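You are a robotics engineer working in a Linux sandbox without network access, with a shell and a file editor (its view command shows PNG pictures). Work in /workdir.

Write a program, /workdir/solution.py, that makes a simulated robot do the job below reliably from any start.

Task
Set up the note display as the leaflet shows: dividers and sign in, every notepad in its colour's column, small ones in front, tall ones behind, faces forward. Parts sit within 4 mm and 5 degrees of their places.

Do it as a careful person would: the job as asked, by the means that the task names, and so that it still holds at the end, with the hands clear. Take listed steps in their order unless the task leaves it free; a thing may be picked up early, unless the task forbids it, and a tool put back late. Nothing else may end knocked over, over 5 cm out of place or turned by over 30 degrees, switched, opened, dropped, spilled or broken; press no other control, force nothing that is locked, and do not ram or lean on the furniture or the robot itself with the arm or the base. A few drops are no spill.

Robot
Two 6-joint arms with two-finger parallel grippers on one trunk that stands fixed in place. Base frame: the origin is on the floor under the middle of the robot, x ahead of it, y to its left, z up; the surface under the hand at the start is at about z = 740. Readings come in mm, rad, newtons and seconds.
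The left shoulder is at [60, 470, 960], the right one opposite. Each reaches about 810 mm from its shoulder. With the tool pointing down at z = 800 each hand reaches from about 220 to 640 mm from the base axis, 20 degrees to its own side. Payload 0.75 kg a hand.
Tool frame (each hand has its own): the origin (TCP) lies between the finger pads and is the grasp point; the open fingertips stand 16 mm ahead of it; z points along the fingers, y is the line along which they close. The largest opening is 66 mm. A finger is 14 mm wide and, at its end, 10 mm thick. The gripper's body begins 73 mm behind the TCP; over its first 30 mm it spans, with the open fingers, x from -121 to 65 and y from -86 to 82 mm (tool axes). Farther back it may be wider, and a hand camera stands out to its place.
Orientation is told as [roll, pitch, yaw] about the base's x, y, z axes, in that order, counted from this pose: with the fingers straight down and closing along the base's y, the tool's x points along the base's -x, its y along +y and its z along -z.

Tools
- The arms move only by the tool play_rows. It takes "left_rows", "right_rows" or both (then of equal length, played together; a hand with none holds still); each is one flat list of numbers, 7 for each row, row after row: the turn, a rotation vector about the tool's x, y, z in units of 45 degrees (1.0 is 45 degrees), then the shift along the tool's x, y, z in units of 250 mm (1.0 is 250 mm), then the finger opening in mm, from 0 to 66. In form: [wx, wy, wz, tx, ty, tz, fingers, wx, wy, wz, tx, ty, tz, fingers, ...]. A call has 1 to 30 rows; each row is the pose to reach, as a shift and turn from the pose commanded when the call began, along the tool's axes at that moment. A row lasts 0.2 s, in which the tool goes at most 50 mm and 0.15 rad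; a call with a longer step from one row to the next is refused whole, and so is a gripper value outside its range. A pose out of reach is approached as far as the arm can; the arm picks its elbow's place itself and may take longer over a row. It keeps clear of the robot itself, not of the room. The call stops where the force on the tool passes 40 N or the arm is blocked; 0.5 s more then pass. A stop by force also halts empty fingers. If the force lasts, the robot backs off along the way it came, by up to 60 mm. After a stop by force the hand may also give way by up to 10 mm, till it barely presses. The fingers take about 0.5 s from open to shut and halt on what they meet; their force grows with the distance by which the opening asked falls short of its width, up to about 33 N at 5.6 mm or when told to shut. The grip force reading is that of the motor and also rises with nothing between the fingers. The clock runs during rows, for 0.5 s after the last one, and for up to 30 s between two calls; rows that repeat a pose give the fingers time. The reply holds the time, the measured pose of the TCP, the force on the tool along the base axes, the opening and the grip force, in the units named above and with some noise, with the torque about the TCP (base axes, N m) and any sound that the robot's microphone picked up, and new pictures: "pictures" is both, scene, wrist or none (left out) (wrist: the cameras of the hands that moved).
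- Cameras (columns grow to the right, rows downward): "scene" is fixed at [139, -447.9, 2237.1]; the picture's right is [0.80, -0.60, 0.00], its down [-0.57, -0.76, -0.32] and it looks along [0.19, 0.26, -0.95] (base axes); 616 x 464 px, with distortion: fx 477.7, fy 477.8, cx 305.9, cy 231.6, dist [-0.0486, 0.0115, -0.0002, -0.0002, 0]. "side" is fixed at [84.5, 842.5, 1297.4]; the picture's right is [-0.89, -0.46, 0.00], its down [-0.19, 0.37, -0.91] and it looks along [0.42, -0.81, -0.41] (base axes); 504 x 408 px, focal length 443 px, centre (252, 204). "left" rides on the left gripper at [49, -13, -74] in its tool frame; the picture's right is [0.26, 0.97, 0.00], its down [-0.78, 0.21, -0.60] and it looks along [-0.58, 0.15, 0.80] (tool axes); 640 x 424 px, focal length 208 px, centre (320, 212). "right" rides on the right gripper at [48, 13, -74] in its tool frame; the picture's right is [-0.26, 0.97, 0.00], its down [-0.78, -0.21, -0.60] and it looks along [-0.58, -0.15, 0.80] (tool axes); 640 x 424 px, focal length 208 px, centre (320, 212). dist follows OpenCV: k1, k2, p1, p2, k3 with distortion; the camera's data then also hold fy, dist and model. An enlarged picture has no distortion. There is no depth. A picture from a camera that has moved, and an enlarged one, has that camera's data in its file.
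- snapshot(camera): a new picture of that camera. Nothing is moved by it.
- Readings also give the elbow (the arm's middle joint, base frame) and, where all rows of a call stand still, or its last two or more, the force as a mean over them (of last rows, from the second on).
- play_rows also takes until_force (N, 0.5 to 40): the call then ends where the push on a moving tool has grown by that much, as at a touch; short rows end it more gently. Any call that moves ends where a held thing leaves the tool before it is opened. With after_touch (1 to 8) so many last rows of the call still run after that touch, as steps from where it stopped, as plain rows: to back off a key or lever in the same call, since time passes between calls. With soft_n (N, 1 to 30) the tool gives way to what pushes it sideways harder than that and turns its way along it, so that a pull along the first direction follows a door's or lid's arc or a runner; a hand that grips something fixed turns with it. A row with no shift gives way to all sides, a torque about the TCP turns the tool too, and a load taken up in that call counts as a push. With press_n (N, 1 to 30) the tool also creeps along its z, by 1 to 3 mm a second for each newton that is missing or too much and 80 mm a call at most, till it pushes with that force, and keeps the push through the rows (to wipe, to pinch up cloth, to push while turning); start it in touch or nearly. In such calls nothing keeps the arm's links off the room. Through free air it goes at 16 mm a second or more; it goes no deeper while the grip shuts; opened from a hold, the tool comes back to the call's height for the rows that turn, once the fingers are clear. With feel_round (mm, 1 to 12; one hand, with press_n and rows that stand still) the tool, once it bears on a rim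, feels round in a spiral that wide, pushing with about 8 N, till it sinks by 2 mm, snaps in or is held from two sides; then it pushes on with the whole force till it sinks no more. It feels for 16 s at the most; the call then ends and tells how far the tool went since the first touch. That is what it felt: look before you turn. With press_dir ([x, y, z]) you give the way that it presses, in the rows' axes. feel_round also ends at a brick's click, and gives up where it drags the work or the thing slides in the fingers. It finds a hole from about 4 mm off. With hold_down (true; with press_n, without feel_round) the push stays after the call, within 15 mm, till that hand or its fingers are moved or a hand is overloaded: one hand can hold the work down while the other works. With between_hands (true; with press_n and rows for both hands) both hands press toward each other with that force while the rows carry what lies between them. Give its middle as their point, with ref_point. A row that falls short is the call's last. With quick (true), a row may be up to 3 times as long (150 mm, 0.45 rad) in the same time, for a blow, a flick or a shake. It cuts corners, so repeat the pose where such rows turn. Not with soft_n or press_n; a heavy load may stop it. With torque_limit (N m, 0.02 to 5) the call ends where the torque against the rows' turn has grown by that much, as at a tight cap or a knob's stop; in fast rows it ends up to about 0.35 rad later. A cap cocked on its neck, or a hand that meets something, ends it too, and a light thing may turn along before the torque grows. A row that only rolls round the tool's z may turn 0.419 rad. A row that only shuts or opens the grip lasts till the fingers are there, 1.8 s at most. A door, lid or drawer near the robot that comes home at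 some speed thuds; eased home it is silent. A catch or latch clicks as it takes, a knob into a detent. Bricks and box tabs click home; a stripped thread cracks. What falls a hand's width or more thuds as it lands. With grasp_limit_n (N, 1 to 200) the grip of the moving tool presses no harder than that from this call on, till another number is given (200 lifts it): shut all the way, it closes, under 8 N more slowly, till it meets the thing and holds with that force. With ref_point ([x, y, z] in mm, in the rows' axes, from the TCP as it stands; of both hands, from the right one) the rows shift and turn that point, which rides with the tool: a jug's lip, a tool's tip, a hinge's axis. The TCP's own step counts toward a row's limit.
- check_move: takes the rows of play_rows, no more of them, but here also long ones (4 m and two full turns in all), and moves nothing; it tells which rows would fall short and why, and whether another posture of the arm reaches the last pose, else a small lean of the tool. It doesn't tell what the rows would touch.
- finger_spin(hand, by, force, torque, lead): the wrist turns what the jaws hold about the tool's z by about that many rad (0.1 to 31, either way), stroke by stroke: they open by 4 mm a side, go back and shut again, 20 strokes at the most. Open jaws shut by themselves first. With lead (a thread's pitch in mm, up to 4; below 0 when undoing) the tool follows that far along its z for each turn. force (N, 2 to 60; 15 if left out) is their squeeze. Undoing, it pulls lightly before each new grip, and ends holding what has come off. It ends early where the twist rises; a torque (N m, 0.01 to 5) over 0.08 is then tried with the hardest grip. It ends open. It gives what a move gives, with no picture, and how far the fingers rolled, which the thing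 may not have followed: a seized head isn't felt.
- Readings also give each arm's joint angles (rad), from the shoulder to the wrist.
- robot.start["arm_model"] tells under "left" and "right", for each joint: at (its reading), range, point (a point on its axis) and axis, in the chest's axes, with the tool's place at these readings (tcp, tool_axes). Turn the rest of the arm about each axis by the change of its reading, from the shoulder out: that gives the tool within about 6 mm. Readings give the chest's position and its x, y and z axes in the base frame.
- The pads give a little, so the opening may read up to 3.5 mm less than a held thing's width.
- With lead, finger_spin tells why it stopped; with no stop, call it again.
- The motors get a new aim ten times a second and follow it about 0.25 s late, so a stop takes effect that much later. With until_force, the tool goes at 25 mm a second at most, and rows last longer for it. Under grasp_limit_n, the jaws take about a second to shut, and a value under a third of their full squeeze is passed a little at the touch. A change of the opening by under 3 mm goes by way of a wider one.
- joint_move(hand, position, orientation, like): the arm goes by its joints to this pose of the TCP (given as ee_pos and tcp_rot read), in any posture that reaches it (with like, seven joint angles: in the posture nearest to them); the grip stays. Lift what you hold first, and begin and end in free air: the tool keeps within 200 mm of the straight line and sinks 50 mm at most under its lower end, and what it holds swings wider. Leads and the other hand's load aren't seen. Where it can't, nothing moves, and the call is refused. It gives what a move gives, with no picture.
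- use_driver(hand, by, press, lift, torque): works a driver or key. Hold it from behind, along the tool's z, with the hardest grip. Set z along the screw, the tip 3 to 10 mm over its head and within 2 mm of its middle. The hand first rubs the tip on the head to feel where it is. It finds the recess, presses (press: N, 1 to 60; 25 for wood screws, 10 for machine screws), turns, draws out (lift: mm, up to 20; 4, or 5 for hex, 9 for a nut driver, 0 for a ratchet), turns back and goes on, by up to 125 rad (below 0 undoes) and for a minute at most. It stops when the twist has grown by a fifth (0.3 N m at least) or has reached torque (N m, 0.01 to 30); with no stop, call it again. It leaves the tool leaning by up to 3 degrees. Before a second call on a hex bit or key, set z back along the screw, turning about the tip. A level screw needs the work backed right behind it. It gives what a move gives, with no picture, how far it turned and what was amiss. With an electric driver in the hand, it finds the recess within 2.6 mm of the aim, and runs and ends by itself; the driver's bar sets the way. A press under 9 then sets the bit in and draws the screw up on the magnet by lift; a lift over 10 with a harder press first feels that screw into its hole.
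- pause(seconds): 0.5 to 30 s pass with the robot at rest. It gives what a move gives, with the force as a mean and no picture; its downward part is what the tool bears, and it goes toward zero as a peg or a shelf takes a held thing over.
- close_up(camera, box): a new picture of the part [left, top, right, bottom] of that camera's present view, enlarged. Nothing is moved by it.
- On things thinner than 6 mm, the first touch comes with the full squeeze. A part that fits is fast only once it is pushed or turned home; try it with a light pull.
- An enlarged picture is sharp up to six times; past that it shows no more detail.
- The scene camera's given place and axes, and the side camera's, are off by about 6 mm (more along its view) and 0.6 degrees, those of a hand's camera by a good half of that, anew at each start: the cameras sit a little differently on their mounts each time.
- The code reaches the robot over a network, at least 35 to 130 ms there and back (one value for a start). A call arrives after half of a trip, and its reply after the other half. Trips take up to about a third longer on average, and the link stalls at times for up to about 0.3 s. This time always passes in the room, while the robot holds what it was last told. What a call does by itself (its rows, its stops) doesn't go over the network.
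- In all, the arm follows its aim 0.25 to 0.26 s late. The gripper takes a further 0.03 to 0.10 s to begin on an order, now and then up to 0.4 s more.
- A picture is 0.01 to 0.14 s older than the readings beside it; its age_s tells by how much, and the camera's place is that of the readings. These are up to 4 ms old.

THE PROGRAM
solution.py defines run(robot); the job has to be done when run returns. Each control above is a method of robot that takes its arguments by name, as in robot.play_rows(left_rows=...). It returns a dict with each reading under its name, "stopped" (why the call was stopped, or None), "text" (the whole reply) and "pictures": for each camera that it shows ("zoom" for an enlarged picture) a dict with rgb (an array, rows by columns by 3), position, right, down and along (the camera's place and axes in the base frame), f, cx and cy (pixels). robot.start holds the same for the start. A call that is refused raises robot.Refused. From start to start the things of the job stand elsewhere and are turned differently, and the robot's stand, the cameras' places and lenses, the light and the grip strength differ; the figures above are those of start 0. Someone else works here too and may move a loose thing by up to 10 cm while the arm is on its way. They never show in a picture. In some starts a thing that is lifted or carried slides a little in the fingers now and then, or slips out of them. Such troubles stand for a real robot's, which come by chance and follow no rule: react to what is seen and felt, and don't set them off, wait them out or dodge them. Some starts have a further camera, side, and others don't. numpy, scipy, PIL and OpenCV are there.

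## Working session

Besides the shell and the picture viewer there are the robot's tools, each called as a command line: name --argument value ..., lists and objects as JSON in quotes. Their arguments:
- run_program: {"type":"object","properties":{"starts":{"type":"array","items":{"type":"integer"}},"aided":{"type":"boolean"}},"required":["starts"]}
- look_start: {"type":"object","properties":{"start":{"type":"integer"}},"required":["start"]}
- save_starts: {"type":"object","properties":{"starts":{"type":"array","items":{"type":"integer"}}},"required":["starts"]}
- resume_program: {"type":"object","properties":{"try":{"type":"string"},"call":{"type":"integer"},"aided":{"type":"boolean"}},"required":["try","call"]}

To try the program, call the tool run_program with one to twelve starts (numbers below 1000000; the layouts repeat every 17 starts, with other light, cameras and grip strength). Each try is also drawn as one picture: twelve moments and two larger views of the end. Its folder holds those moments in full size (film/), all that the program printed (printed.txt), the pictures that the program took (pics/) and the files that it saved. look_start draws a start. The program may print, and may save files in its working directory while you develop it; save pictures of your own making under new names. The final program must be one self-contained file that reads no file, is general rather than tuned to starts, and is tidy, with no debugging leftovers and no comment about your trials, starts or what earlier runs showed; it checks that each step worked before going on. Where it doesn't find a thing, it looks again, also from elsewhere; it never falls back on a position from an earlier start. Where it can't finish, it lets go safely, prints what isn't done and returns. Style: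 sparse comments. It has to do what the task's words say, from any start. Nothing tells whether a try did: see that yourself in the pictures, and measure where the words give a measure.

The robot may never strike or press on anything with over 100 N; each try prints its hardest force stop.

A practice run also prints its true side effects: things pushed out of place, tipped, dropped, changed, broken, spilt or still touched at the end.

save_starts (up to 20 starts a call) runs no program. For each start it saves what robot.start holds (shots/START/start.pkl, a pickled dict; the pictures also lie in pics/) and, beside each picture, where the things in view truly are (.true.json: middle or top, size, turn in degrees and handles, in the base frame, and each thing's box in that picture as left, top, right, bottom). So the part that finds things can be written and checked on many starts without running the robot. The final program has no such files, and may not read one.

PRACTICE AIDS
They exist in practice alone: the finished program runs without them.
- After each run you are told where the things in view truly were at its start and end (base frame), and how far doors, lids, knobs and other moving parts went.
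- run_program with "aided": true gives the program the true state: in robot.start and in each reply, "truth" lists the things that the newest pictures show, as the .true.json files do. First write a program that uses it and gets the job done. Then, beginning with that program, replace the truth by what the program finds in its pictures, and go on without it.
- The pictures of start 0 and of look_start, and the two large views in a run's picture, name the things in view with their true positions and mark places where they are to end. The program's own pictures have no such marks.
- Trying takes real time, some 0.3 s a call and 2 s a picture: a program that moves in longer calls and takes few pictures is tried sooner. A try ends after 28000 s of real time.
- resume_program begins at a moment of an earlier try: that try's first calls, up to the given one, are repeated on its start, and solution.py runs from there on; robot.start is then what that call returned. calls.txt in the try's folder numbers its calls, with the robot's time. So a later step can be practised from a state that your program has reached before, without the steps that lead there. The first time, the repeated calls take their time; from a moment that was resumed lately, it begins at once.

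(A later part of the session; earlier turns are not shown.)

```bash
cd /workdir; cat src/a_geom.py src/b_model.py src/c_vision.py
```

```text
"""Sets up the note display: dividers, tall, square and small notepads, then the sign.

Lengths are in mm. Every thing is a set of convex solids; their edges are fitted to the pictures, which
gives the true place of a hand, of what it holds and of the slot that this goes into.
"""
import itertools

import cv2
import numpy as np
from scipy.linalg import block_diag, cho_factor, cho_solve
from scipy.spatial import ConvexHull
from scipy.spatial.transform import Rotation

# ---------------------------------------------------------------- poses

DEG = np.pi / 180
UP = np.array([0., 0., 1.])
norm = np.linalg.norm


def rot(v):
    return cv2.Rodrigues(np.asarray(v, float))[0]


def rotvec(R):
    return Rotation.from_matrix(R[:3, :3]).as_rotvec()


def pose(R=None, p=(0, 0, 0)):
    T = np.eye(4)
    if R is not None:
        T[:3, :3] = R
    T[:3, 3] = p
    return T


def shift(x=0, y=0, z=0):
    return pose(None, (x, y, z))


def turn(x=0, y=0, z=0):
    return pose(rot(np.array([x, y, z]) * DEG))


def inv(T):
    return pose(T[:3, :3].T, -T[:3, :3].T @ T[:3, 3])


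def twist(v):
    return pose(rot(v[:3]), v[3:])


def untwist(T):
    return np.r_[rotvec(T), T[:3, 3]]


def apply(T, points):
    return np.asarray(points, float) @ T[:3, :3].T + T[:3, 3]


def blend(A, B, s):
    return A @ twist(untwist(inv(A) @ B) * s)


def spread(degrees, mm, about=(0, 0, 0)):
    """The standard deviations of a pose as a matrix with one column for each way in which it is free."""
    s = np.r_[np.broadcast_to(degrees, 3) * DEG, np.broadcast_to(mm, 3)]
    L = np.eye(6)
    L[3:, :3] = np.cross(np.eye(3), about)
    return (L * s)[:, s > 0]


def aimed(z, y, p):
    z = z / norm(z)
    x = np.cross(y, z) / norm(np.cross(y, z))
    return pose(np.c_[x, np.cross(z, x), z], p)


def raised(T, height):
    return shift(z=height) @ T


# ---------------------------------------------------------------- solids

class Solid:
    def __init__(self, points, stuff, drawn=True):
        self.points, self.stuff, self.drawn = np.array(points, float), stuff, drawn
        planes = []
        for e in ConvexHull(self.points).equations:
            if not any(np.abs(e - p).max() < 1e-4 for p in planes):
                planes.append(e)
        self.planes = np.array(planes)
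        on = np.abs(self.points @ self.planes[:, :3].T + self.planes[:, 3]) < 1e-4
        self.edges = []
        for i, j in itertools.combinations(range(len(on)), 2):
            both = self.planes[on[i] & on[j], :3]
            if len(both) >= 2 and both[0] @ both[1] < 0.995:
                self.edges.append((i, j, both[0], both[1]))


def box(x, y, z, stuff, drawn=True):
    return Solid(list(itertools.product(x, y, z)), stuff, drawn)


class Shape:
    """Solids, with points along their edges."""

    def __init__(self, solids, step=1.5):
        self.solids = solids
        most = max(len(s.planes) for s in solids)
        self.planes = np.array([np.resize(s.planes, (most, 4)) for s in solids])
        rows = []
        for k, s in enumerate(solids):
            for i, j, a, b in s.edges:
                d = s.points[j] - s.points[i]
                n = max(2, int(norm(d) / step))
                for t in (np.arange(n) + .5) / n:
                    rows.append(np.r_[s.points[i] + t * d, d / n, a, b, k, i, j, t])
        rows = np.array(rows)
        self.at, self.step, self.side_a, self.side_b = np.split(rows[:, :12], 4, axis=1)
        self.owner = rows[:, 12].astype(int)
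        self.source = rows[:, 13:]
        self.drawn = np.array([s.drawn for s in solids])[self.owner]
        corners = np.vstack([s.points for s in solids])
        self.lo, self.hi = corners.min(0), corners.max(0)
        self.probes = np.vstack([corners, self.at[::4]])


class Node:
    """A frame, fixed to its parent, that may carry a shape."""

    def __init__(self, T, parent=None, shape=None):
        self.T, self.parent, self.shape = T, parent, shape
        self.colour = None

    def world(self):
        return self.T if self.parent is None else self.parent.world() @ self.T

    def under(self, other):
        return self is other or (self.parent is not None and self.parent.under(other))

    def attach(self, parent):
        T = self.world()
        self.parent, self.T = parent, T if parent is None else inv(parent.world()) @ T



def clearance(these, those, far=25.):
    """The least distance between two sets of bodies, up to far."""
    least = far
    for a, b in itertools.product(these, those):
        M = inv(b.world()) @ a.world()
        for one, other, T in ((a.shape, b.shape, M), (b.shape, a.shape, inv(M))):
            middle, half = apply(T, (one.lo + one.hi) / 2), np.abs(T[:3, :3]) @ (one.hi - one.lo) / 2 + far
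            if (middle - half > other.hi).any() or (middle + half < other.lo).any():
                break
            p = apply(T, one.probes)
            p = p[((p > other.lo - far) & (p < other.hi + far)).all(1)]
            if len(p):
                least = min(least, (np.tensordot(p, other.planes[..., :3], (1, 2)) + other.planes[..., 3]).max(2).min())
    return least


# ---------------------------------------------------------------- the things
# A part's frame: origin in the middle of its lower edge, x through it (its face looks along -x), z up.

TABLE = 740.
PITCH = 88.1
ROWS = {'tall': (29.8, 50.), 'square': (-10.2, 30.), 'small': (-50.2, 10.)}
# The top of the paper, and x and z of the header card's lower and upper edge.
BLOCKS = {'tall': 101.6, 'square': 76.7, 'small': 51.7}
HEADERS = {'tall': ((5.1, 103.8), (5.1, 132.1)), 'square': ((1, 79), (2.6, 100.2)), 'small': ((1, 54.1), (2.6, 75.3))}
# The heights above its place at which a part's lower edge meets the first and the last rim on its way down.
MOUTHS = {'tall': (70, 19), 'square': (70, 19), 'small': (60, 19.3), 'divider': (83.4, 21.5), 'sign': (22, 22)}
COLOURS = ('yellow', 'blue', 'green', 'pink')


def display_shape():
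    inner, outer = 173.2, 179.4
    solids = [box((-76, -69.7), (-outer, outer), (0, 31.7), 'case'), box((68, 74.3), (-outer, outer), (0, 172.1), 'case'),
              box((-69.7, 68), (-inner, inner), (0, 10.2), 'floor'), box((79.9, 85), (-106.8, 106.8), (144.2, 172.1), 'case'),
              box((-76.3, -76), (-inner, inner), (5, 28.7), 'label', False)]
    wall = ((-69.7, 0), (-69.7, 39.5), (20.4, 91.4), (68, 107), (68, 0))
    for k in (-1, 1):
        solids.append(Solid([(x, k * y, z) for x, z in wall for y in (inner, outer)], 'case'))
        solids.append(box((74.3, 79.9), (k * 101, k * 106.8), (144.2, 172.1), 'case'))
    for c in range(4):
        y = (inner - c * PITCH, inner - c * PITCH - 82.1)
        for x, h in (((-69.7, -56.8), 29.3), ((-43.7, -16.8), 49.1), ((-3.7, 23.2), 69), ((36.3, 68), 93.6)):
            solids.append(box(x, y, (10.2, h), 'case'))
        solids += [box((-16.8, -3.7), y, (10.2, 29.8), 'floor'), box((23.2, 36.3), y, (10.2, 49.9), 'floor')]
    return Shape(solids)


def pad_shape(kind):
    return Shape([box((-4.55, 4.55), (-38, 38), (1, BLOCKS[kind]), 'paper'),
                  Solid([(x + d, y, z) for x, z in HEADERS[kind] for d in (-.2, .2) for y in (-39.7, 39.7)], 'white')])


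def finger_shape(k):
    blade = [(x, k * y, 16) for x in (-5, 5) for y in (-.1, 1.7)] + [(x, k * y, -36) for x in (-23, 16) for y in (5, 27)]
    root = [(x, k * y, z) for z, xs, ys in ((-34, (-25, 20), (3.5, 26)), (-45, (-31, 27), (4, 29)), (-74, (-31, 28), (6, 29)))
            for x in xs for y in ys]
    return Shape([Solid(blade, 'finger'), Solid(root, 'mask', False)])


SHAPES = {kind: pad_shape(kind) for kind in ROWS}
SHAPES.update({
    'display': display_shape(),
    'divider': Shape([Solid([(x, y, z) for x in (-2.4, 2.4) for y, z in
                             ((-68.2, 0), (-68.2, 45.1), (11.1, 104.1), (67.6, 116.7), (67.6, 0))], 'white')]),
    'sign': Shape([box((-2, 2), (-99.6, 99.6), (0, 84.2), 'white'), box((-2.1, -2), (-99.6, 99.6), (0, 84.2), 'print', False)]),
    'pad rack': Shape([box((-117.9, 122.2), (-47.9, 47.9), (0, 23.3), 'rack')]
                      + [box((x - 7, x + 7), (-41.6, 41.6), (22.3, 23.35), 'hole') for x in range(-100, 101, 40)]),
    'divider rack': Shape([box((-42.9, 42.9), (-76, 79), (0, 21), 'rack')]),
    'sign rack': Shape([box((-24.9, 24.9), (-109.9, 109.9), (0, 19.3), 'rack')]),
})

STAND = Shape([box((-200, 190), (-600, 600), (700, 835), 'mask')], 40.)
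LINK = Shape([box((-38, 38), (-38, 38), (-20, 320), 'mask', False)], 8.)

# The table top, the wall and the leaflet, in the display's frame.
ROOM = [Shape([solid], 40.) for solid in (
    box((-225, 450), (-540, 900), (-30, 0), 'mask'), box((-600, 450), (-600, -545), (0, 700), 'mask'),
    Solid([(x, y, z) for x, z in ((130, 0), (280, 330), (320, 0)) for y in (170, 740)], 'mask'))]


def hand_shape(side):
    """The gripper's body in the tool frame: rail, motor, wrist, the large block with its bracket and the camera."""
    return Shape([box(x, y, z, 'mask', False) for x, y, z in (
        ((-22, 17), (-77, 77), (-99, -74)), ((-39, 28), (-40, 40), (-130, -92)), ((-35, 35), (-32, 32), (-225, -130)),
        ((-122, -69), (-27, 27), (-135, -85)), ((-69, -39), (-22, 22), (-125, -92)),
        ((37, 63), (side * 13 - 10, side * 13 + 10), (-87, -61)))])

# ---------------------------------------------------------------- pictures

PAINT = {
    'wood': (150, 115, 75), 'rack': (105, 72, 38), 'case': (105, 113, 125), 'floor': (42, 40, 38),
    'hole': (40, 27, 15), 'white': (205, 203, 198), 'finger': (35, 35, 35), 'print': (60, 32, 26),
    'yellow': (190, 180, 75), 'blue': (115, 170, 195), 'green': (145, 190, 125), 'pink': (215, 125, 130),
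}
CHROMA = np.eye(3) - 1 / 3


class View:
    """A picture and the frame of the camera that took it."""

    def __init__(self, picture, camera):
        self.camera, self.f = camera, float(picture['f'])
        self.centre = np.array([picture['cx'], picture['cy']]) - .5
        rgb = np.ascontiguousarray(picture['rgb'][:, :, :3])
        if picture.get('dist') is not None:
            K = np.array([[self.f, 0, self.centre[0]], [0, self.f, self.centre[1]], [0, 0, 1]])
            rgb = cv2.undistort(rgb, K, np.array(picture['dist'], float))
        self.size = np.array(rgb.shape[1::-1])
        self.image = cv2.GaussianBlur(rgb.astype(np.float32), (0, 0), .7)
        self._gaps = None
        self.n = TRUTH.get('pics', 0) - 1  # dev

    def project(self, local):
        return local[..., :2] / np.maximum(local[..., 2:], 1e-3) * self.f + self.centre

    def pixel(self, points):
        return self.project(apply(inv(self.camera.world()), points))

    def rays(self, px):
        return np.c_[(px - self.centre) / self.f, np.ones(len(px))] @ self.camera.world()[:3, :3].T

    def inside(self, px, margin=3):
        return ((px > margin) & (px < self.size - 1 - margin)).all(-1)

    def colours(self, px):
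        grid = px.reshape(len(px), -1, 2).astype(np.float32)
        got = cv2.remap(self.image, grid[..., 0], grid[..., 1], cv2.INTER_LINEAR, borderMode=cv2.BORDER_REPLICATE)
        return got.reshape(px.shape[:-1] + (3,))

    def gaps(self):
        """For 16 directions of rising brightness, and 8 without sign, the distance to the next such edge."""
        if self._gaps is None:
            soft = np.log(cv2.GaussianBlur(self.image, (0, 0), .7) + 15)
            gx, gy = (cv2.Sobel(soft, cv2.CV_32F, *d) / 8 for d in ((1, 0), (0, 1)))
            best = (gx ** 2 + gy ** 2).argmax(2)[..., None]
            dx, dy = (np.take_along_axis(g, best, 2)[..., 0] for g in (gx, gy))
            sign = np.where(dx * gx.sum(2) + dy * gy.sum(2) < 0, -1, 1)
            dx, dy = dx * sign, dy * sign
            edge = cv2.Canny((dx * 4000).astype(np.int16), (dy * 4000).astype(np.int16), 50, 100, L2gradient=True) > 0
            angle = np.arctan2(dy, dx)
            maps = [cv2.distanceTransform((~(edge & (np.cos(angle - k * np.pi / 8) > .945))).astype(np.uint8),
                                          cv2.DIST_L2, 3) for k in range(16)]
            maps += [np.minimum(maps[k], maps[k + 8]) for k in range(8)]
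            self._gaps = np.pad(np.minimum(np.array(maps) * 4, 255).astype(np.uint8), ((0, 0), (1, 1), (1, 1)),
                                constant_values=255)
        return self._gaps


def close_view(robot, name, wide, points, least=.2):
    """An enlarged picture of the part of a view that holds these points."""
    px = wide.pixel(points)
    lo, hi = np.clip(px.min(0), 0, wide.size), np.clip(px.max(0), 0, wide.size)
    half = wide.size * np.clip(((hi - lo) / wide.size).max(), least, 1) / 2
    middle = np.clip((lo + hi) / 2, half, wide.size - half)
    reply = robot.close_up(camera=name, box=np.round(np.r_[middle - half, middle + half]).astype(int).tolist())
    return View(reply['pictures']['zoom'], wide.camera)


def cast(origin, rays, bodies):
    """Where rays first meet the bodies: distance in ray lengths, body, solid and the face's normal."""
    n = len(rays)
    depth, body, solid, normal = np.full(n, np.inf), np.full(n, -1), np.zeros(n, int), np.tile(UP, (n, 1))
    for b, node in enumerate(bodies):
        W, shape = node.world(), node.shape
        o, d = apply(inv(W), origin), rays @ W[:3, :3] + 1e-12
        t0, t1 = (shape.lo - o) / d, (shape.hi - o) / d
        near = np.flatnonzero(np.maximum(np.minimum(t0, t1).max(1), 0) <= np.maximum(t0, t1).min(1))
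        if not len(near):
            continue
        planes = shape.planes
        slope = (d[near] @ planes[..., :3].reshape(-1, 3).T).reshape((len(near),) + planes.shape[:2]) + 1e-12
        t = -(planes[..., :3] @ o + planes[..., 3]) / slope
        entering = np.where(slope < 0, t, -np.inf)
        enter = entering.max(2)
        enter[(enter > np.where(slope > 0, t, np.inf).min(2)) | (enter < 0)] = np.inf
        k = enter.argmin(1)
        rows = np.arange(len(near))
        closer = enter[rows, k] < depth[near]
        rows, k, hit = rows[closer], k[closer], near[closer]
        depth[hit], body[hit], solid[hit] = enter[rows, k], b, k
        normal[hit] = planes[k, entering[rows, k].argmax(1), :3] @ W[:3, :3].T
    return depth, body, solid, normal


def stuff_at(bodies, body, solid):
    names = [None if b < 0 else bodies[b].shape.solids[s].stuff for b, s in zip(body, solid)]
    return np.array([str(bodies[b].colour if n == 'paper' else n) for b, n in zip(body, names)], dtype='U8')


class Marks:
    """The points on the bodies' edges that a view should show, and the change of colour expected across each."""

    def __init__(self, view, bodies, spacing=5., only=None):
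        self.view, self.bodies = view, bodies
        C = view.camera.world()
        eye, found = C[:3, 3], []
        for b, node in enumerate(bodies):
            if only is not None and node not in only:
                continue
            s, M = node.shape, inv(C) @ node.world()
            local, ray = apply(M, s.at), s.at - inv(M)[:3, 3]
            px = view.project(local)
            length = norm(view.project(local + s.step @ M[:3, :3].T) - px, axis=1)
            ok = (s.drawn & (local[:, 2] > 15) & view.inside(px, 6) & (length * local[:, 2] > .25 * view.f)
                  & (np.minimum((ray * s.side_a).sum(1), (ray * s.side_b).sum(1)) < 0))
            i = np.flatnonzero(ok)
            i = i[np.diff(np.floor(np.cumsum(np.r_[spacing / 2, length[i]]) / spacing)) > 0]
            found.append(np.c_[np.full(len(i), b), i, s.at[i], s.step[i]])
        found = np.vstack(found)
        self.body, self.index = found[:, 0].astype(int), found[:, 1].astype(int)
        self.at, self.step = found[:, 2:5], found[:, 5:]
        self.update()
        rays = view.rays(self.px)
        self.keep((cast(eye, rays, bodies)[0] - self.depth) * norm(rays, axis=1) > -.6)
        sides = []
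        for s in (-1.5, 1.5):
            rays = view.rays(self.px + s * self.normal)
            depth, body, solid, normal = cast(eye, rays, bodies)
            stuff = stuff_at(bodies, body, solid)
            ground = eye + rays * ((TABLE - eye[2]) / np.minimum(rays[:, 2], -1e-6))[:, None]
            stuff[(body < 0) & (norm(ground - self.world, axis=1) < 110)] = 'wood'
            paint = np.log(np.array([PAINT.get(n, (np.nan,) * 3) for n in stuff]).reshape(-1, 3))
            sides.append((stuff, normal, paint + .3 * (np.clip(normal[:, 2:], -.5, 1) - 1), depth))
        (sa, na, pa, da), (sb, nb, pb, db) = sides
        own = np.array([bodies[b].shape.solids[bodies[b].shape.owner[i]].stuff for b, i in zip(self.body, self.index)])
        flat = (sa == sb) & ((na * nb).sum(1) > .9)
        hidden = (sa == 'mask') | (sb == 'mask') | (((sa == 'finger') | (sb == 'finger')) & (own != 'finger'))
        self.change = np.nan_to_num(pb - pa)
        self.change[(sa == sb) & (np.abs(na[:, 2] - nb[:, 2]) < .5)] = 0
        self.change[sa == 'finger'], self.change[sb == 'finger'] = 1, -1
        self.keep(~hidden & ~(flat & (np.abs(np.minimum(da, 1e5) - np.minimum(db, 1e5)) < 8))
                  & ~((sa == 'finger') & (sb == 'finger')))

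    def keep(self, which):
        for name in ('body', 'index', 'at', 'step', 'world', 'depth', 'px', 'normal', 'change'):
            if hasattr(self, name):
                setattr(self, name, getattr(self, name)[which])

    def update(self):
        W = np.array([node.world() for node in self.bodies])[self.body]
        self.world = np.einsum('nij,nj->ni', W[:, :3, :3], self.at) + W[:, :3, 3]
        local = apply(inv(self.view.camera.world()), self.world)
        self.depth, self.px = local[:, 2], self.view.project(local)
        along = self.view.pixel(self.world + .1 * np.einsum('nij,nj->ni', W[:, :3, :3], self.step)) - self.px
        self.normal = along[:, ::-1] * [-1, 1] / norm(along, axis=1, keepdims=True)

    def kinds(self):
        """Which of the view's maps of gaps each point belongs to."""
        bright = self.change.mean(1)
        turned = np.arctan2(self.normal[:, 1], self.normal[:, 0]) + np.pi * (bright < 0)
        kind = np.round(turned / (np.pi / 8)).astype(int) % 16
        return np.where(np.abs(bright) > .25, kind, 16 + kind % 8)

    def motion(self, free):
        """How far each point moves in the picture for each free way of the frames."""
        view, columns = self.view, []
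        C = view.camera.world()
        for node, L in free:
            W = node.world()
            sign = np.array([b.under(node) for b in self.bodies], float)[self.body] - view.camera.under(node)
            w, v = (W[:3, :3] @ L[:3]).T, (W[:3, :3] @ L[3:]).T
            columns.append((np.cross(w[None], (self.world - W[:3, 3])[:, None]) + v) * sign[:, None, None])
        d = np.concatenate(columns, 1) @ C[:3, :3]
        return (view.f * d[..., :2] - (self.px - view.centre)[:, None] * d[..., 2:]) / self.depth[:, None, None]

    def edges(self, reach):
        """The edges that cross each point's normal: their offsets and how well they suit."""
        s = np.arange(-reach - 3, reach + 3.1, .5)
        line = self.px[:, None] + s[:, None] * self.normal[:, None]
        along = self.normal[:, None, ::-1] * [1, -1]
        strip = sum(self.view.colours(line + a * along) for a in (-2, -1, 0, 1, 2)) / 5
        slope = norm(strip[:, 2:] - strip[:, :-2], axis=2)
        a, b, c = slope[:, 2:-4], slope[:, 3:-3], slope[:, 4:-2]
        offset = s[4:-4] + .25 * np.clip((c - a) / np.maximum(2 * b - a - c, 1e-6), -1, 1)
        change = np.log((strip[:, 7:-1] + 10) / (strip[:, 1:-7] + 10))
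        strength = b / (strip[:, 4:-4].mean(2) + 15)
        weight = np.where((b >= a) & (b > c) & (strength > .015), strength / (strength + .06), 0)
        scale = CHROMA + .6 / 3
        seen, meant = change @ scale, (self.change @ scale)[:, None]
        size = norm(meant, axis=2)
        agree = (seen * meant).sum(2) / (norm(seen, axis=2) * size + 1e-9)
        weight *= np.where(size > .05, np.clip(.55 + .7 * agree, .05, 1), .7) * self.view.inside(line[:, 4:-4], 2)
        best = np.argsort(-weight, 1)[:, :5]
        return np.take_along_axis(offset, best, 1), np.take_along_axis(weight, best, 1)


class Fit:
    """Moves free frames, each with its spread, till the bodies' edges lie on those of the views."""

    def __init__(self, views, bodies, free, only=None):
        self.views, self.bodies, self.free, self.only = views, bodies, free, only
        self.rest = [node.T.copy() for node, L in free]
        self.cuts = np.cumsum([0] + [L.shape[1] for node, L in free])
        self.d = np.zeros(self.cuts[-1])
        self.score, self.hits = 0., []
        self.cov = np.eye(len(self.d))

    def set(self, d):
        self.d = d
        for (node, L), T, a, b in zip(self.free, self.rest, self.cuts, self.cuts[1:]):
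            node.T = T @ twist(L @ d[a:b])

    def marks(self, spacing):
        found = [Marks(view, self.bodies, spacing, self.only) for view in self.views]
        return [m for m in found if len(m.px)]

    def guesses(self, count=4, tries=6000, spacing=9., width=1.3):
        """The best few values of the free frames by distance to edges of like direction, with their scores."""
        marks = self.marks(spacing)
        if not marks:
            return []
        rng = np.random.default_rng(0)
        parts = []
        for m in marks:
            m.keep(rng.permutation(len(m.px))[:350])
            parts.append((m, m.motion(self.free), m.kinds()))
        J = np.concatenate([j for m, j, kind in parts])
        gain, axes = np.linalg.eigh(np.einsum('nki,nli->kl', J, J) / len(J))
        gain = np.sqrt(np.maximum(gain, 1e-9))

        def rate(D, radius):
            table = np.exp(-.5 * (np.arange(256) / 4 / radius) ** 2).astype(np.float32)
            total = 0
            for m, j, kind in parts:
                gaps = m.view.gaps()
                x, y = (np.clip(m.px[:, i] + 1.5 + (D - self.d) @ j[..., i].T, 0, m.view.size[i] + 1).astype(np.int32)
                        for i in (0, 1))
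                total = total + table[gaps[kind, y, x]].sum(1)
            return total / len(J) - .002 * (D ** 2).sum(1)

        radius = np.clip(gain.max() / 5, 1.5, 5)
        D = self.d + rng.normal(size=(tries, len(gain))) * width * np.minimum(1, gain / radius) @ axes.T
        while True:
            order = np.argsort(-rate(D, radius))[:600]
            kept = []
            for d in D[order]:
                if all(norm((d - k) @ axes * gain) > 2.2 * radius for k in kept):
                    kept.append(d)
                    if len(kept) == 3 * count:
                        break
            if radius < 1.3:
                kept = np.array(kept[:count])
                return list(zip(rate(kept, radius), kept))
            step = np.minimum(.7 * radius / gain, .6)
            D = np.vstack([k + np.vstack([0 * k, rng.normal(size=(200, len(gain))) * step @ axes.T]) for k in kept])
            radius *= .72

    def refine(self, reaches=(6, 3), spacing=5.):
        for reach in reaches:
            marks = self.marks(spacing)
            if not marks:
                self.score, self.hits = 0., []
                return self
            J = np.concatenate([np.einsum('nki,ni->nk', m.motion(self.free), m.normal) for m in marks])
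            offset, weight = (np.concatenate(a) for a in zip(*(m.edges(reach) for m in marks)))
            noise = np.concatenate([np.hypot(.6, .2 * m.view.f / m.depth) for m in marks])
            step = np.zeros(len(self.d))
            for wide in np.r_[np.linspace(reach * .45, 0, 7), 0, 0]:
                miss = offset - (J @ step)[:, None]
                sigma = np.hypot(noise, wide)
                like = weight * np.exp(-.5 * (miss / sigma[:, None]) ** 2)
                like /= like.sum(1, keepdims=True) + .12
                w = 1 / (2.5 * sigma) ** 2
                H = J.T @ (J * (w * like.sum(1))[:, None]) + np.eye(len(step))
                step += np.linalg.solve(H, J.T @ (w * (like * miss).sum(1)) - self.d - step)
            self.set(self.d + step)
        self.cov, self.score = np.linalg.inv(H), like.sum(1).mean()
        self.hits = list(zip(marks, np.split(like.sum(1), np.cumsum([len(m.px) for m in marks]))))
        return self

    def share(self, nodes, camera=None):
        """The share of these bodies' edges that lie on edges of the pictures (of one camera, if given)."""
        wanted = np.array([body in nodes for body in self.bodies])
        hits = np.concatenate([[]] + [hit[wanted[m.body]] for m, hit in self.hits if camera in (None, m.view.camera)])
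        return hits.sum() / (len(hits) + 2)

    def search(self, count=3, **options):
        results = []
        for d in [self.d] + [d for rating, d in self.guesses(count, **options)]:
            self.set(d)
            self.refine((5, 3), 9.)
            results.append((self.score - .002 * self.d @ self.d, self.d))
        self.set(max(results, key=lambda r: r[0])[1])
        return self.refine((4, 3))

    def spread_of(self, node):
        k = [n for n, L in self.free].index(node)
        a, b = self.cuts[k:k + 2]
        return self.free[k][1] @ np.linalg.cholesky(self.cov[a:b, a:b])



def comb(view, root, bodies, xs, ys, yaws, step=4., count=5):
    """Looks over a patch of the table for a thing that stands on it, puts it there and gives the score."""
    grid = np.array(list(itertools.product(np.arange(*xs, step), np.arange(*ys, step), [0])), np.float32)
    middle, C, found = grid.mean(0), view.camera.world(), []
    radius = .6 * step * view.f / norm(C[:3, 3] - middle - TABLE * UP)
    table = np.exp(-.5 * (np.arange(256) / 4 / radius) ** 2).astype(np.float32)
    offsets = ((grid - middle) @ C[:3, :3]).astype(np.float32)[:, None]
    for yaw in yaws:
        root.T = shift(middle[0], middle[1], TABLE) @ turn(z=yaw)
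        m = Marks(view, bodies, 7.)
        if not len(m.px):
            continue
        m.keep(np.random.default_rng(0).permutation(len(m.px))[:220])
        px = view.project(apply(inv(C), m.world).astype(np.float32) + offsets)
        x, y = (np.clip(px[..., i] + 1.5, 0, view.size[i] + 1).astype(np.int32) for i in (0, 1))
        rating = table[view.gaps()[m.kinds(), y, x]].mean(1)
        found += [(rating[i], *grid[i, :2], yaw) for i in np.argsort(-rating)[:30]]
    kept, results = [], [(0., root.T)]
    for rating, x, y, yaw in sorted(found, reverse=True):
        if len(kept) < count and all(np.hypot(x - a, y - b) + 2 * abs(yaw - c) > 14 for a, b, c in kept):
            kept.append((x, y, yaw))
            root.T = shift(x, y, TABLE) @ turn(z=yaw)
            results.append((Fit([view], bodies, [(root, spread((.5, .5, 3), 5))]).refine((5, 3, 3)).score, root.T))
    score, root.T = max(results, key=lambda r: r[0])
    return score
```

```bash
cd /workdir; cat src/d_kin.py src/e_arm.py
```

```text
# ---------------------------------------------------------------- the arms' joints

DOWN = np.diag([-1., 1., -1.])
JOINTS = [0, 1, 3, 4, 5, 6]
FRICTION = np.array([3, 0, 0, 3, 4, 4]) / 1000
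SAG = np.array([0, 47, 23, 70, 0, 0]) / 1000
SCATTER = np.array([1.2, 2, 2, 1.5, 1.5, 1.5]) / 1000


def tool_pose(reading, hand):
    return pose(Rotation.from_euler('xyz', reading[hand + '_tcp_rot']).as_matrix() @ DOWN, reading[hand + '_ee_pos'])


def nearest_turn(M):
    u, _, v = np.linalg.svd(M)
    return u @ v


def camera_pose(picture):
    return pose(nearest_turn(np.array([picture[k] for k in ('right', 'down', 'along')]).T), picture['position'])


class Joints:
    def __init__(self, start, hand):
        model, self.side = start['arm_model'][hand], 1 if hand == 'right' else -1
        self.at, self.range, self.axis, point = (np.array(model[k], float)[JOINTS] for k in ('at', 'range', 'axis', 'point'))
        chest = pose(nearest_turn(np.array(start['chest axes']).T), start['chest position'])
        self.point = apply(chest, point)
        self.axis = self.axis @ chest[:3, :3].T / norm(self.axis, axis=1, keepdims=True)
        self.tool = chest @ pose(nearest_turn(np.array(model['tool_axes']).T), model['tcp'])
        self.shoulder = self.point[1]
        self.wrist = apply(inv(self.tool), self.point[4])
        self.upper, self.fore = np.diff(self.chain(np.zeros(6))[2][[1, 2, 4]], axis=0)

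    def chain(self, q):
        R, p, axes, points = np.eye(3), np.zeros(3), [], []
        for angle, axis, point in zip(q - self.at, self.axis, self.point):
            axes.append(R @ axis)
            points.append(R @ point + p)
            R = R @ rot(axis * angle)
            p = points[-1] - R @ point
        return pose(R, p) @ self.tool, np.array(axes), np.array(points)

    def forward(self, q):
        """The tool's pose, and its turn and shift (base axes) for each joint."""
        T, axes, points = self.chain(q)
        return T, np.c_[axes, np.cross(axes, T[:3, 3] - points)].T

    def links(self, q):
        """The frames of the upper arm and the forearm."""
        T, axes, points = self.chain(q)
        return [aimed(points[b] - points[a], axes[1], points[a]) for a, b in ((1, 2), (2, 4))]

    def guess(self, T):
        """The posture for this pose, in closed form, with the elbow up and the forearm least twisted."""
        out, a, b = apply(T, self.wrist) - self.shoulder, norm(self.upper), norm(self.fore)
        d, crook = min(norm(out), a + b - 1), np.arctan2(self.upper[0], self.upper[2])
        heading, bend = np.arctan2(out[1], out[0]), np.arccos((d * d - a * a - b * b) / (2 * a * b))
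        lean = np.arctan2(norm(out[:2]), out[2]) - np.arctan2(b * np.sin(bend), a + b * np.cos(bend))
        R = (rot(heading * UP) @ rot([0, lean + bend, 0])).T @ T[:3, :3]
        k = -1 if R[0, 2] < -.2 * abs(R[1, 2]) else 1
        return np.array([self.side * heading, lean - crook, bend + crook, self.side * np.arctan2(k * R[1, 2], k * R[0, 2]),
                         k * np.arccos(np.clip(R[2, 2], -1, 1)), self.side * np.arctan2(k * R[2, 1], -k * R[2, 0])])

    def solve(self, T, q):
        for _ in range(40):
            now, J = self.forward(q)
            miss = gap(now, T)
            if norm(miss * WEIGHTS) < .003:
                break
            J = J * WEIGHTS[:, None]
            step = np.linalg.solve(J.T @ J + 4 * np.eye(6), J.T @ (miss * WEIGHTS))
            q = q + step / max(1, np.abs(step).max() / .3)
        return q

    def stretch(self, T):
        return norm(apply(T, self.wrist) - self.shoulder)


WEIGHTS = np.array([200, 200, 200, 1, 1, 1.])


def gap(A, B):
    """The turn and shift from one pose to another, in base axes."""
    return np.r_[rotvec(B[:3, :3] @ A[:3, :3].T), B[:3, 3] - A[:3, 3]]


def moved(T, by):
    return pose(rot(by[:3]) @ T[:3, :3], T[:3, 3] + by[3:])



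class Trouble(Exception):
    pass


class Lost(Trouble):
    pass


class Regression:
    """A Gaussian process over an arm's postures: a linear part, and one that holds only near a posture."""

    def __init__(self, length, most):
        self.length, self.most, self.seen, self.factor = length, most, [], None

    def near(self, a, b):
        d = norm((a[:, None] - b) * [1, 1, 1, .5, .5, .3], axis=2) / self.length
        return (1 + d) * np.exp(-d)

    def add(self, q, linear, local, value, noise):
        self.seen.append((q, linear, local, value, noise))
        if len(self.seen) > self.most:
            Q = np.array([s[0] for s in self.seen])
            del self.seen[np.triu(self.near(Q, Q), 1)[:self.most // 2].sum(1).argmax()]
        qs, linear, local, values, noises = zip(*self.seen)
        self.Q, self.linear, self.local, self.n = np.array(qs), np.vstack(linear), np.vstack(local), len(value)
        K = np.kron(self.near(self.Q, self.Q), np.ones((self.n, self.n))) * (self.local @ self.local.T)
        self.factor = cho_factor(K + self.linear @ self.linear.T + block_diag(*noises))
        self.weights = cho_solve(self.factor, np.concatenate(values))

    def link(self, q, linear, local):
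        return linear @ self.linear.T + np.repeat(self.near(q[None], self.Q), self.n) * (local @ self.local.T)

    def mean(self, q, linear, local):
        return self.link(q, linear, local) @ self.weights if self.seen else np.zeros(len(linear))

    def doubt(self, q, linear, local):
        K = linear @ linear.T + local @ local.T
        if self.seen:
            link = self.link(q, linear, local)
            K = K - link @ cho_solve(self.factor, link.T)
        return K


class Arm:
    """One arm. It learns how far its true pose is from its readings, and how far each joint trails its command."""

    def __init__(self, robot, hand):
        self.robot, self.hand, self.joints = robot, hand, Joints(robot.start, hand)
        self.side = self.joints.side
        self.tool = Node(np.eye(4), None, hand_shape(self.side))
        self.fingers = [Node(np.eye(4), self.tool, finger_shape(k)) for k in (-1, 1)]
        self.links = [Node(np.eye(4), None, LINK) for _ in range(2)]
        self.bodies = [self.tool] + self.fingers + self.links
        self.camera = Node(inv(tool_pose(robot.start, hand)) @ camera_pose(robot.start['pictures'][hand]), self.tool)
        self.error = Regression(.25, 70)
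        self.lags = [Regression(.2, 40) for _ in range(6)]
        self.grip, self.held, self.command, self.way, self.stopped = 66., None, None, np.ones(6), None
        self.empty_force = 0.
        self.update(robot.start)

    def update(self, reply):
        self.read, self.q = tool_pose(reply, self.hand), np.array(reply[self.hand + '_joint angles'])[JOINTS]
        self.opening, self.force = reply[self.hand + '_opening'], reply[self.hand + '_finger_force']
        self.tool.T = moved(self.read, self.error.mean(*self.error_terms(self.q)))
        for k, finger in zip((-1, 1), self.fingers):
            finger.T = shift(y=k * self.opening / 2)
        for link, T in zip(self.links, self.joints.links(self.q)):
            link.T = T

    def error_terms(self, q):
        T, J = self.joints.forward(q)
        base = np.eye(6)
        base[3:, :3] = np.cross(T[:3, 3] - [450, 0, TABLE], np.eye(3))
        own = np.kron(np.eye(2), T[:3, :3])
        return (q, np.c_[J * .035, base * np.repeat([.008, 8], 3), own * np.repeat([.01, 2.5], 3)],
                np.c_[J * .002, np.diag(np.repeat([.007, 1.5], 3))])

    def doubt(self):
        """The spread of the tool's true pose, in its own axes."""
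        own = np.kron(np.eye(2), self.tool.T[:3, :3])
        K = own.T @ self.error.doubt(*self.error_terms(self.q)) @ own
        return np.linalg.cholesky(2 * K + np.diag(np.repeat([.006, 1.], 3)) ** 2)

    def learn(self, L):
        """Takes the tool's present pose, with this spread, as seen."""
        L = np.kron(np.eye(2), self.tool.T[:3, :3]) @ L
        self.error.add(*self.error_terms(self.q), gap(self.read, self.tool.T), L @ L.T + np.diag(np.repeat([.001, .15], 3)) ** 2)

    def lag_terms(self, q, way):
        T, J = self.joints.forward(q)
        load = (J[5] + np.cross(J[:3].T, T[:3, :3] @ self.joints.wrist * .7)[:, 2]) / 500
        usual = -way * FRICTION - SAG * load * np.where(way * load > 0, 1, [1, .07, -.2, 1, 1, 1])
        return usual, [(q, np.array([[1, w, g, w * g]]) * s, np.array([[1, w]]) * .6 * s)
                       for w, g, s in zip(way, load, [.001, .004, .003, .002, .002, .002])]

    def lag(self, q, way):
        usual, terms = self.lag_terms(q, way)
        return usual + [r.mean(*t)[0] for r, t in zip(self.lags, terms)]

    def lag_now(self):
        return np.linalg.solve(self.joints.forward(self.q)[1], gap(self.command, self.read))

    def posture(self, T, q=None):
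        """The joint angles at which the tool truly has this pose."""
        q = self.joints.solve(T, self.q if q is None else q)
        for _ in range(2):
            q = self.joints.solve(moved(T, -self.error.mean(*self.error_terms(q))), q)
        return q

    def best_posture(self, T):
        """A posture for this pose, wherever the arm is now, or None if it is out of reach."""
        q = self.posture(T, self.joints.guess(moved(T, -self.error.mean(*self.error_terms(self.joints.guess(T))))))
        inside = (q > self.joints.range[:, 0] + .12).all() and (q < self.joints.range[:, 1] - .12).all()
        return q if inside and norm(gap(self.true_pose(q), T) * WEIGHTS) < 1 else None

    def ghost(self, T, opening):
        tool = Node(T, None, self.tool.shape)
        return [tool] + [Node(shift(y=k * opening / 2), tool, f.shape) for k, f in zip((-1, 1), self.fingers)]

    def ghost_at(self, q):
        """The whole arm, with what it holds, in this posture."""
        hand = self.ghost(self.true_pose(q), self.opening if self.held else self.grip)
        held = [Node(self.held.T, hand[0], self.held.shape)] if self.held else []
        return hand + held + [Node(T, None, LINK) for T in self.joints.links(q)]

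    def true_pose(self, q):
        return moved(self.joints.forward(q)[0], self.error.mean(*self.error_terms(q)))

    def jump(self, T):
        """Goes by the joints through free air; afterwards the command is known."""
        angles = Rotation.from_matrix(T[:3, :3] @ DOWN).as_euler('xyz')
        self.update(self.robot.joint_move(hand=self.hand, position=T[:3, 3].tolist(), orientation=angles.tolist()))
        self.command = T

    def commands(self, postures, free):
        """The poses to command so that the joints pass through these postures in spite of their friction."""
        here = self.joints.solve(self.read, self.q)
        lag, turned_at, last, out = self.lag_now(), here.copy(), here, []
        total = np.abs(np.diff([here] + list(postures), axis=0)).sum(0)
        for q in postures:
            going = free & (total > .001) & (np.abs(q - last) > 1e-5)
            way = np.where(going, np.sign(q - last), self.way)
            turned_at = np.where(way != self.way, last, turned_at)
            lag, last, self.way = np.where(going, self.lag(q, way), lag), q, way
            T, J = self.joints.forward(q)
            out.append(moved(T, -J @ lag))
        return out, going, turned_at

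    def play(self, poses, **options):
        path = []
        for T in poses:
            last = path[-1] if path else self.command
            step = untwist(inv(last) @ T)
            n = int(max(norm(step[:3]) / .14, norm(step[3:]) / 47)) + 1
            path += [blend(last, T, (i + 1) / n) for i in range(n)]
        while path:
            part, path = path[:30], path[30:]
            rows = [np.r_[untwist(inv(self.command) @ T) / np.repeat([np.pi / 4, 250], 3), self.grip] for T in part]
            reply = self.robot.play_rows(**{self.hand + '_rows': np.ravel(rows).tolist()}, **options)
            self.command, self.stopped = part[-1], reply['stopped']
            self.update(reply)
            if self.stopped:
                trace('STOPPED', self.hand, reply['stopped'], reply['text'][:300])  # dev
                self.command = self.read
            if self.held and not self.grips():
                raise Lost(f'the {self.held} slipped out of the fingers')
            if self.stopped:
                return False
        return True

    def grips(self):
        """Whether the shut fingers have something between them. A card is too thin to show in the opening."""
        return self.opening > 2 or self.force > self.empty_force * 1.08

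    def follow(self, postures, touching=False, free=True):
        poses, going, turned_at = self.commands(postures, free)
        if not self.play(poses):
            return False
        MOVES.append((self.hand, touching, self.q, turned_at, postures[-1], self.joints.solve(self.read, self.q), going, self.way, self.lag_now(), self.lag_terms(self.q, self.way)[0], len(postures)))  # dev
        if not touching:
            now = self.joints.solve(self.read, self.q)
            usual, terms = self.lag_terms(self.q, self.way)
            for j, miss in enumerate(self.lag_now() - usual):
                went, asked = ((q - turned_at)[j] * self.way[j] for q in (now, postures[-1]))
                if went > .002 or (asked > .002 and going[j]):
                    stuck = 0 if went > .002 else .002 * self.way[j]
                    self.lags[j].add(*terms[j], [miss - stuck], np.eye(1) * (1.2 * SCATTER[j]) ** 2)
        return True

    def line(self, *goals, step=20., touching=False):
        """Takes the tool along straight lines through these true poses."""
        postures, last, q = [], self.tool.T, self.q
        for T in goals:
            d = untwist(inv(last) @ T)
            n = int(max(norm(d[:3]) * 300, norm(d[3:])) / step) + 1
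            for i in range(n):
                q = self.posture(blend(last, T, (i + 1) / n), q)
                postures.append(q)
            last = T
        return self.follow(postures, touching)

    def swing(self, *stops, step=30.):
        """The postures that take the joints evenly through these."""
        stops = np.array((self.q,) + stops)
        places = [self.joints.forward(q)[0] for q in stops]
        lengths = [max(norm(d[:3]) * 300, norm(d[3:]), 1) for d in map(gap, places, places[1:])]
        along = np.cumsum([0] + list(np.maximum(lengths, np.abs(np.diff(stops, axis=0)).max(1) * 300)))
        s = np.linspace(0, 1, int(along[-1] / step) + 4)[1:]
        s = along[-1] * (.5 * s + .5 * s * s * (3 - 2 * s))
        return np.array([np.interp(s, along, angles) for angles in stops.T]).T

    def measure(self, T, point, within, degrees):
        """The way to this pose and the joints' effect on it, at a point of the tool and in units of the tolerance."""
        W = np.eye(6)
        W[3:, :3] = np.cross(self.tool.T[:3, :3] @ point, np.eye(3))
        W /= np.r_[np.broadcast_to(degrees, 3) * DEG, within][:, None]
        return W @ gap(self.tool.T, T), W @ self.joints.forward(self.q)[1]

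    def nudge(self, T, point=(0, 0, 0), within=(1, 1, 1), degrees=1., touching=False):
        """A short move by those joints that help more than their friction harms."""
        miss, J = self.measure(T, point, within, degrees)
        options = []
        for used in list(itertools.product((0, 1), repeat=6))[1:]:
            dq = np.linalg.lstsq(J * used, miss, rcond=None)[0]
            scatter = used * np.where(np.sign(dq) == self.way, SCATTER, 1.6 * SCATTER)
            options.append((norm(J @ dq - miss) ** 2 + norm(J * scatter) ** 2, tuple(dq), used))
        cost, dq, used = min(options)
        s = np.linspace(0, 1, int(norm(gap(self.tool.T, T)[3:]) / 5) + 2)[1:, None]
        return self.follow(self.joints.solve(self.read, self.q) + s * dq, touching, np.array(used, bool))

    def settle(self, T, point=(0, 0, 0), within=(1, 1, 1), degrees=1., tries=4, touching=False):
        """Corrects the pose till that point of the tool is within so many mm (base axes); gives the miss in these units."""
        for k in range(tries + 1):
            miss = np.abs(self.measure(T, point, within, degrees)[0]).max()
            if miss < 1 or k == tries:
                trace('  settled', k, self.measure(T, point, (1, 1, 1), 1)[0])  # dev
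                return miss
            if not self.nudge(T, point, within, degrees, touching):
                return np.inf

    def squeeze(self, opening, **options):
        self.grip = float(opening)
        return self.play([self.command] * 2, **options)

    def view(self, points=None):
        """A picture of the hand's camera; with points, a close one of them."""
        if points is None:
            reply = self.robot.snapshot(camera=self.hand)
            self.wide = View(reply['pictures'][self.hand], self.camera)
            return self.wide
        return close_view(self.robot, self.hand, self.wide, points)
```

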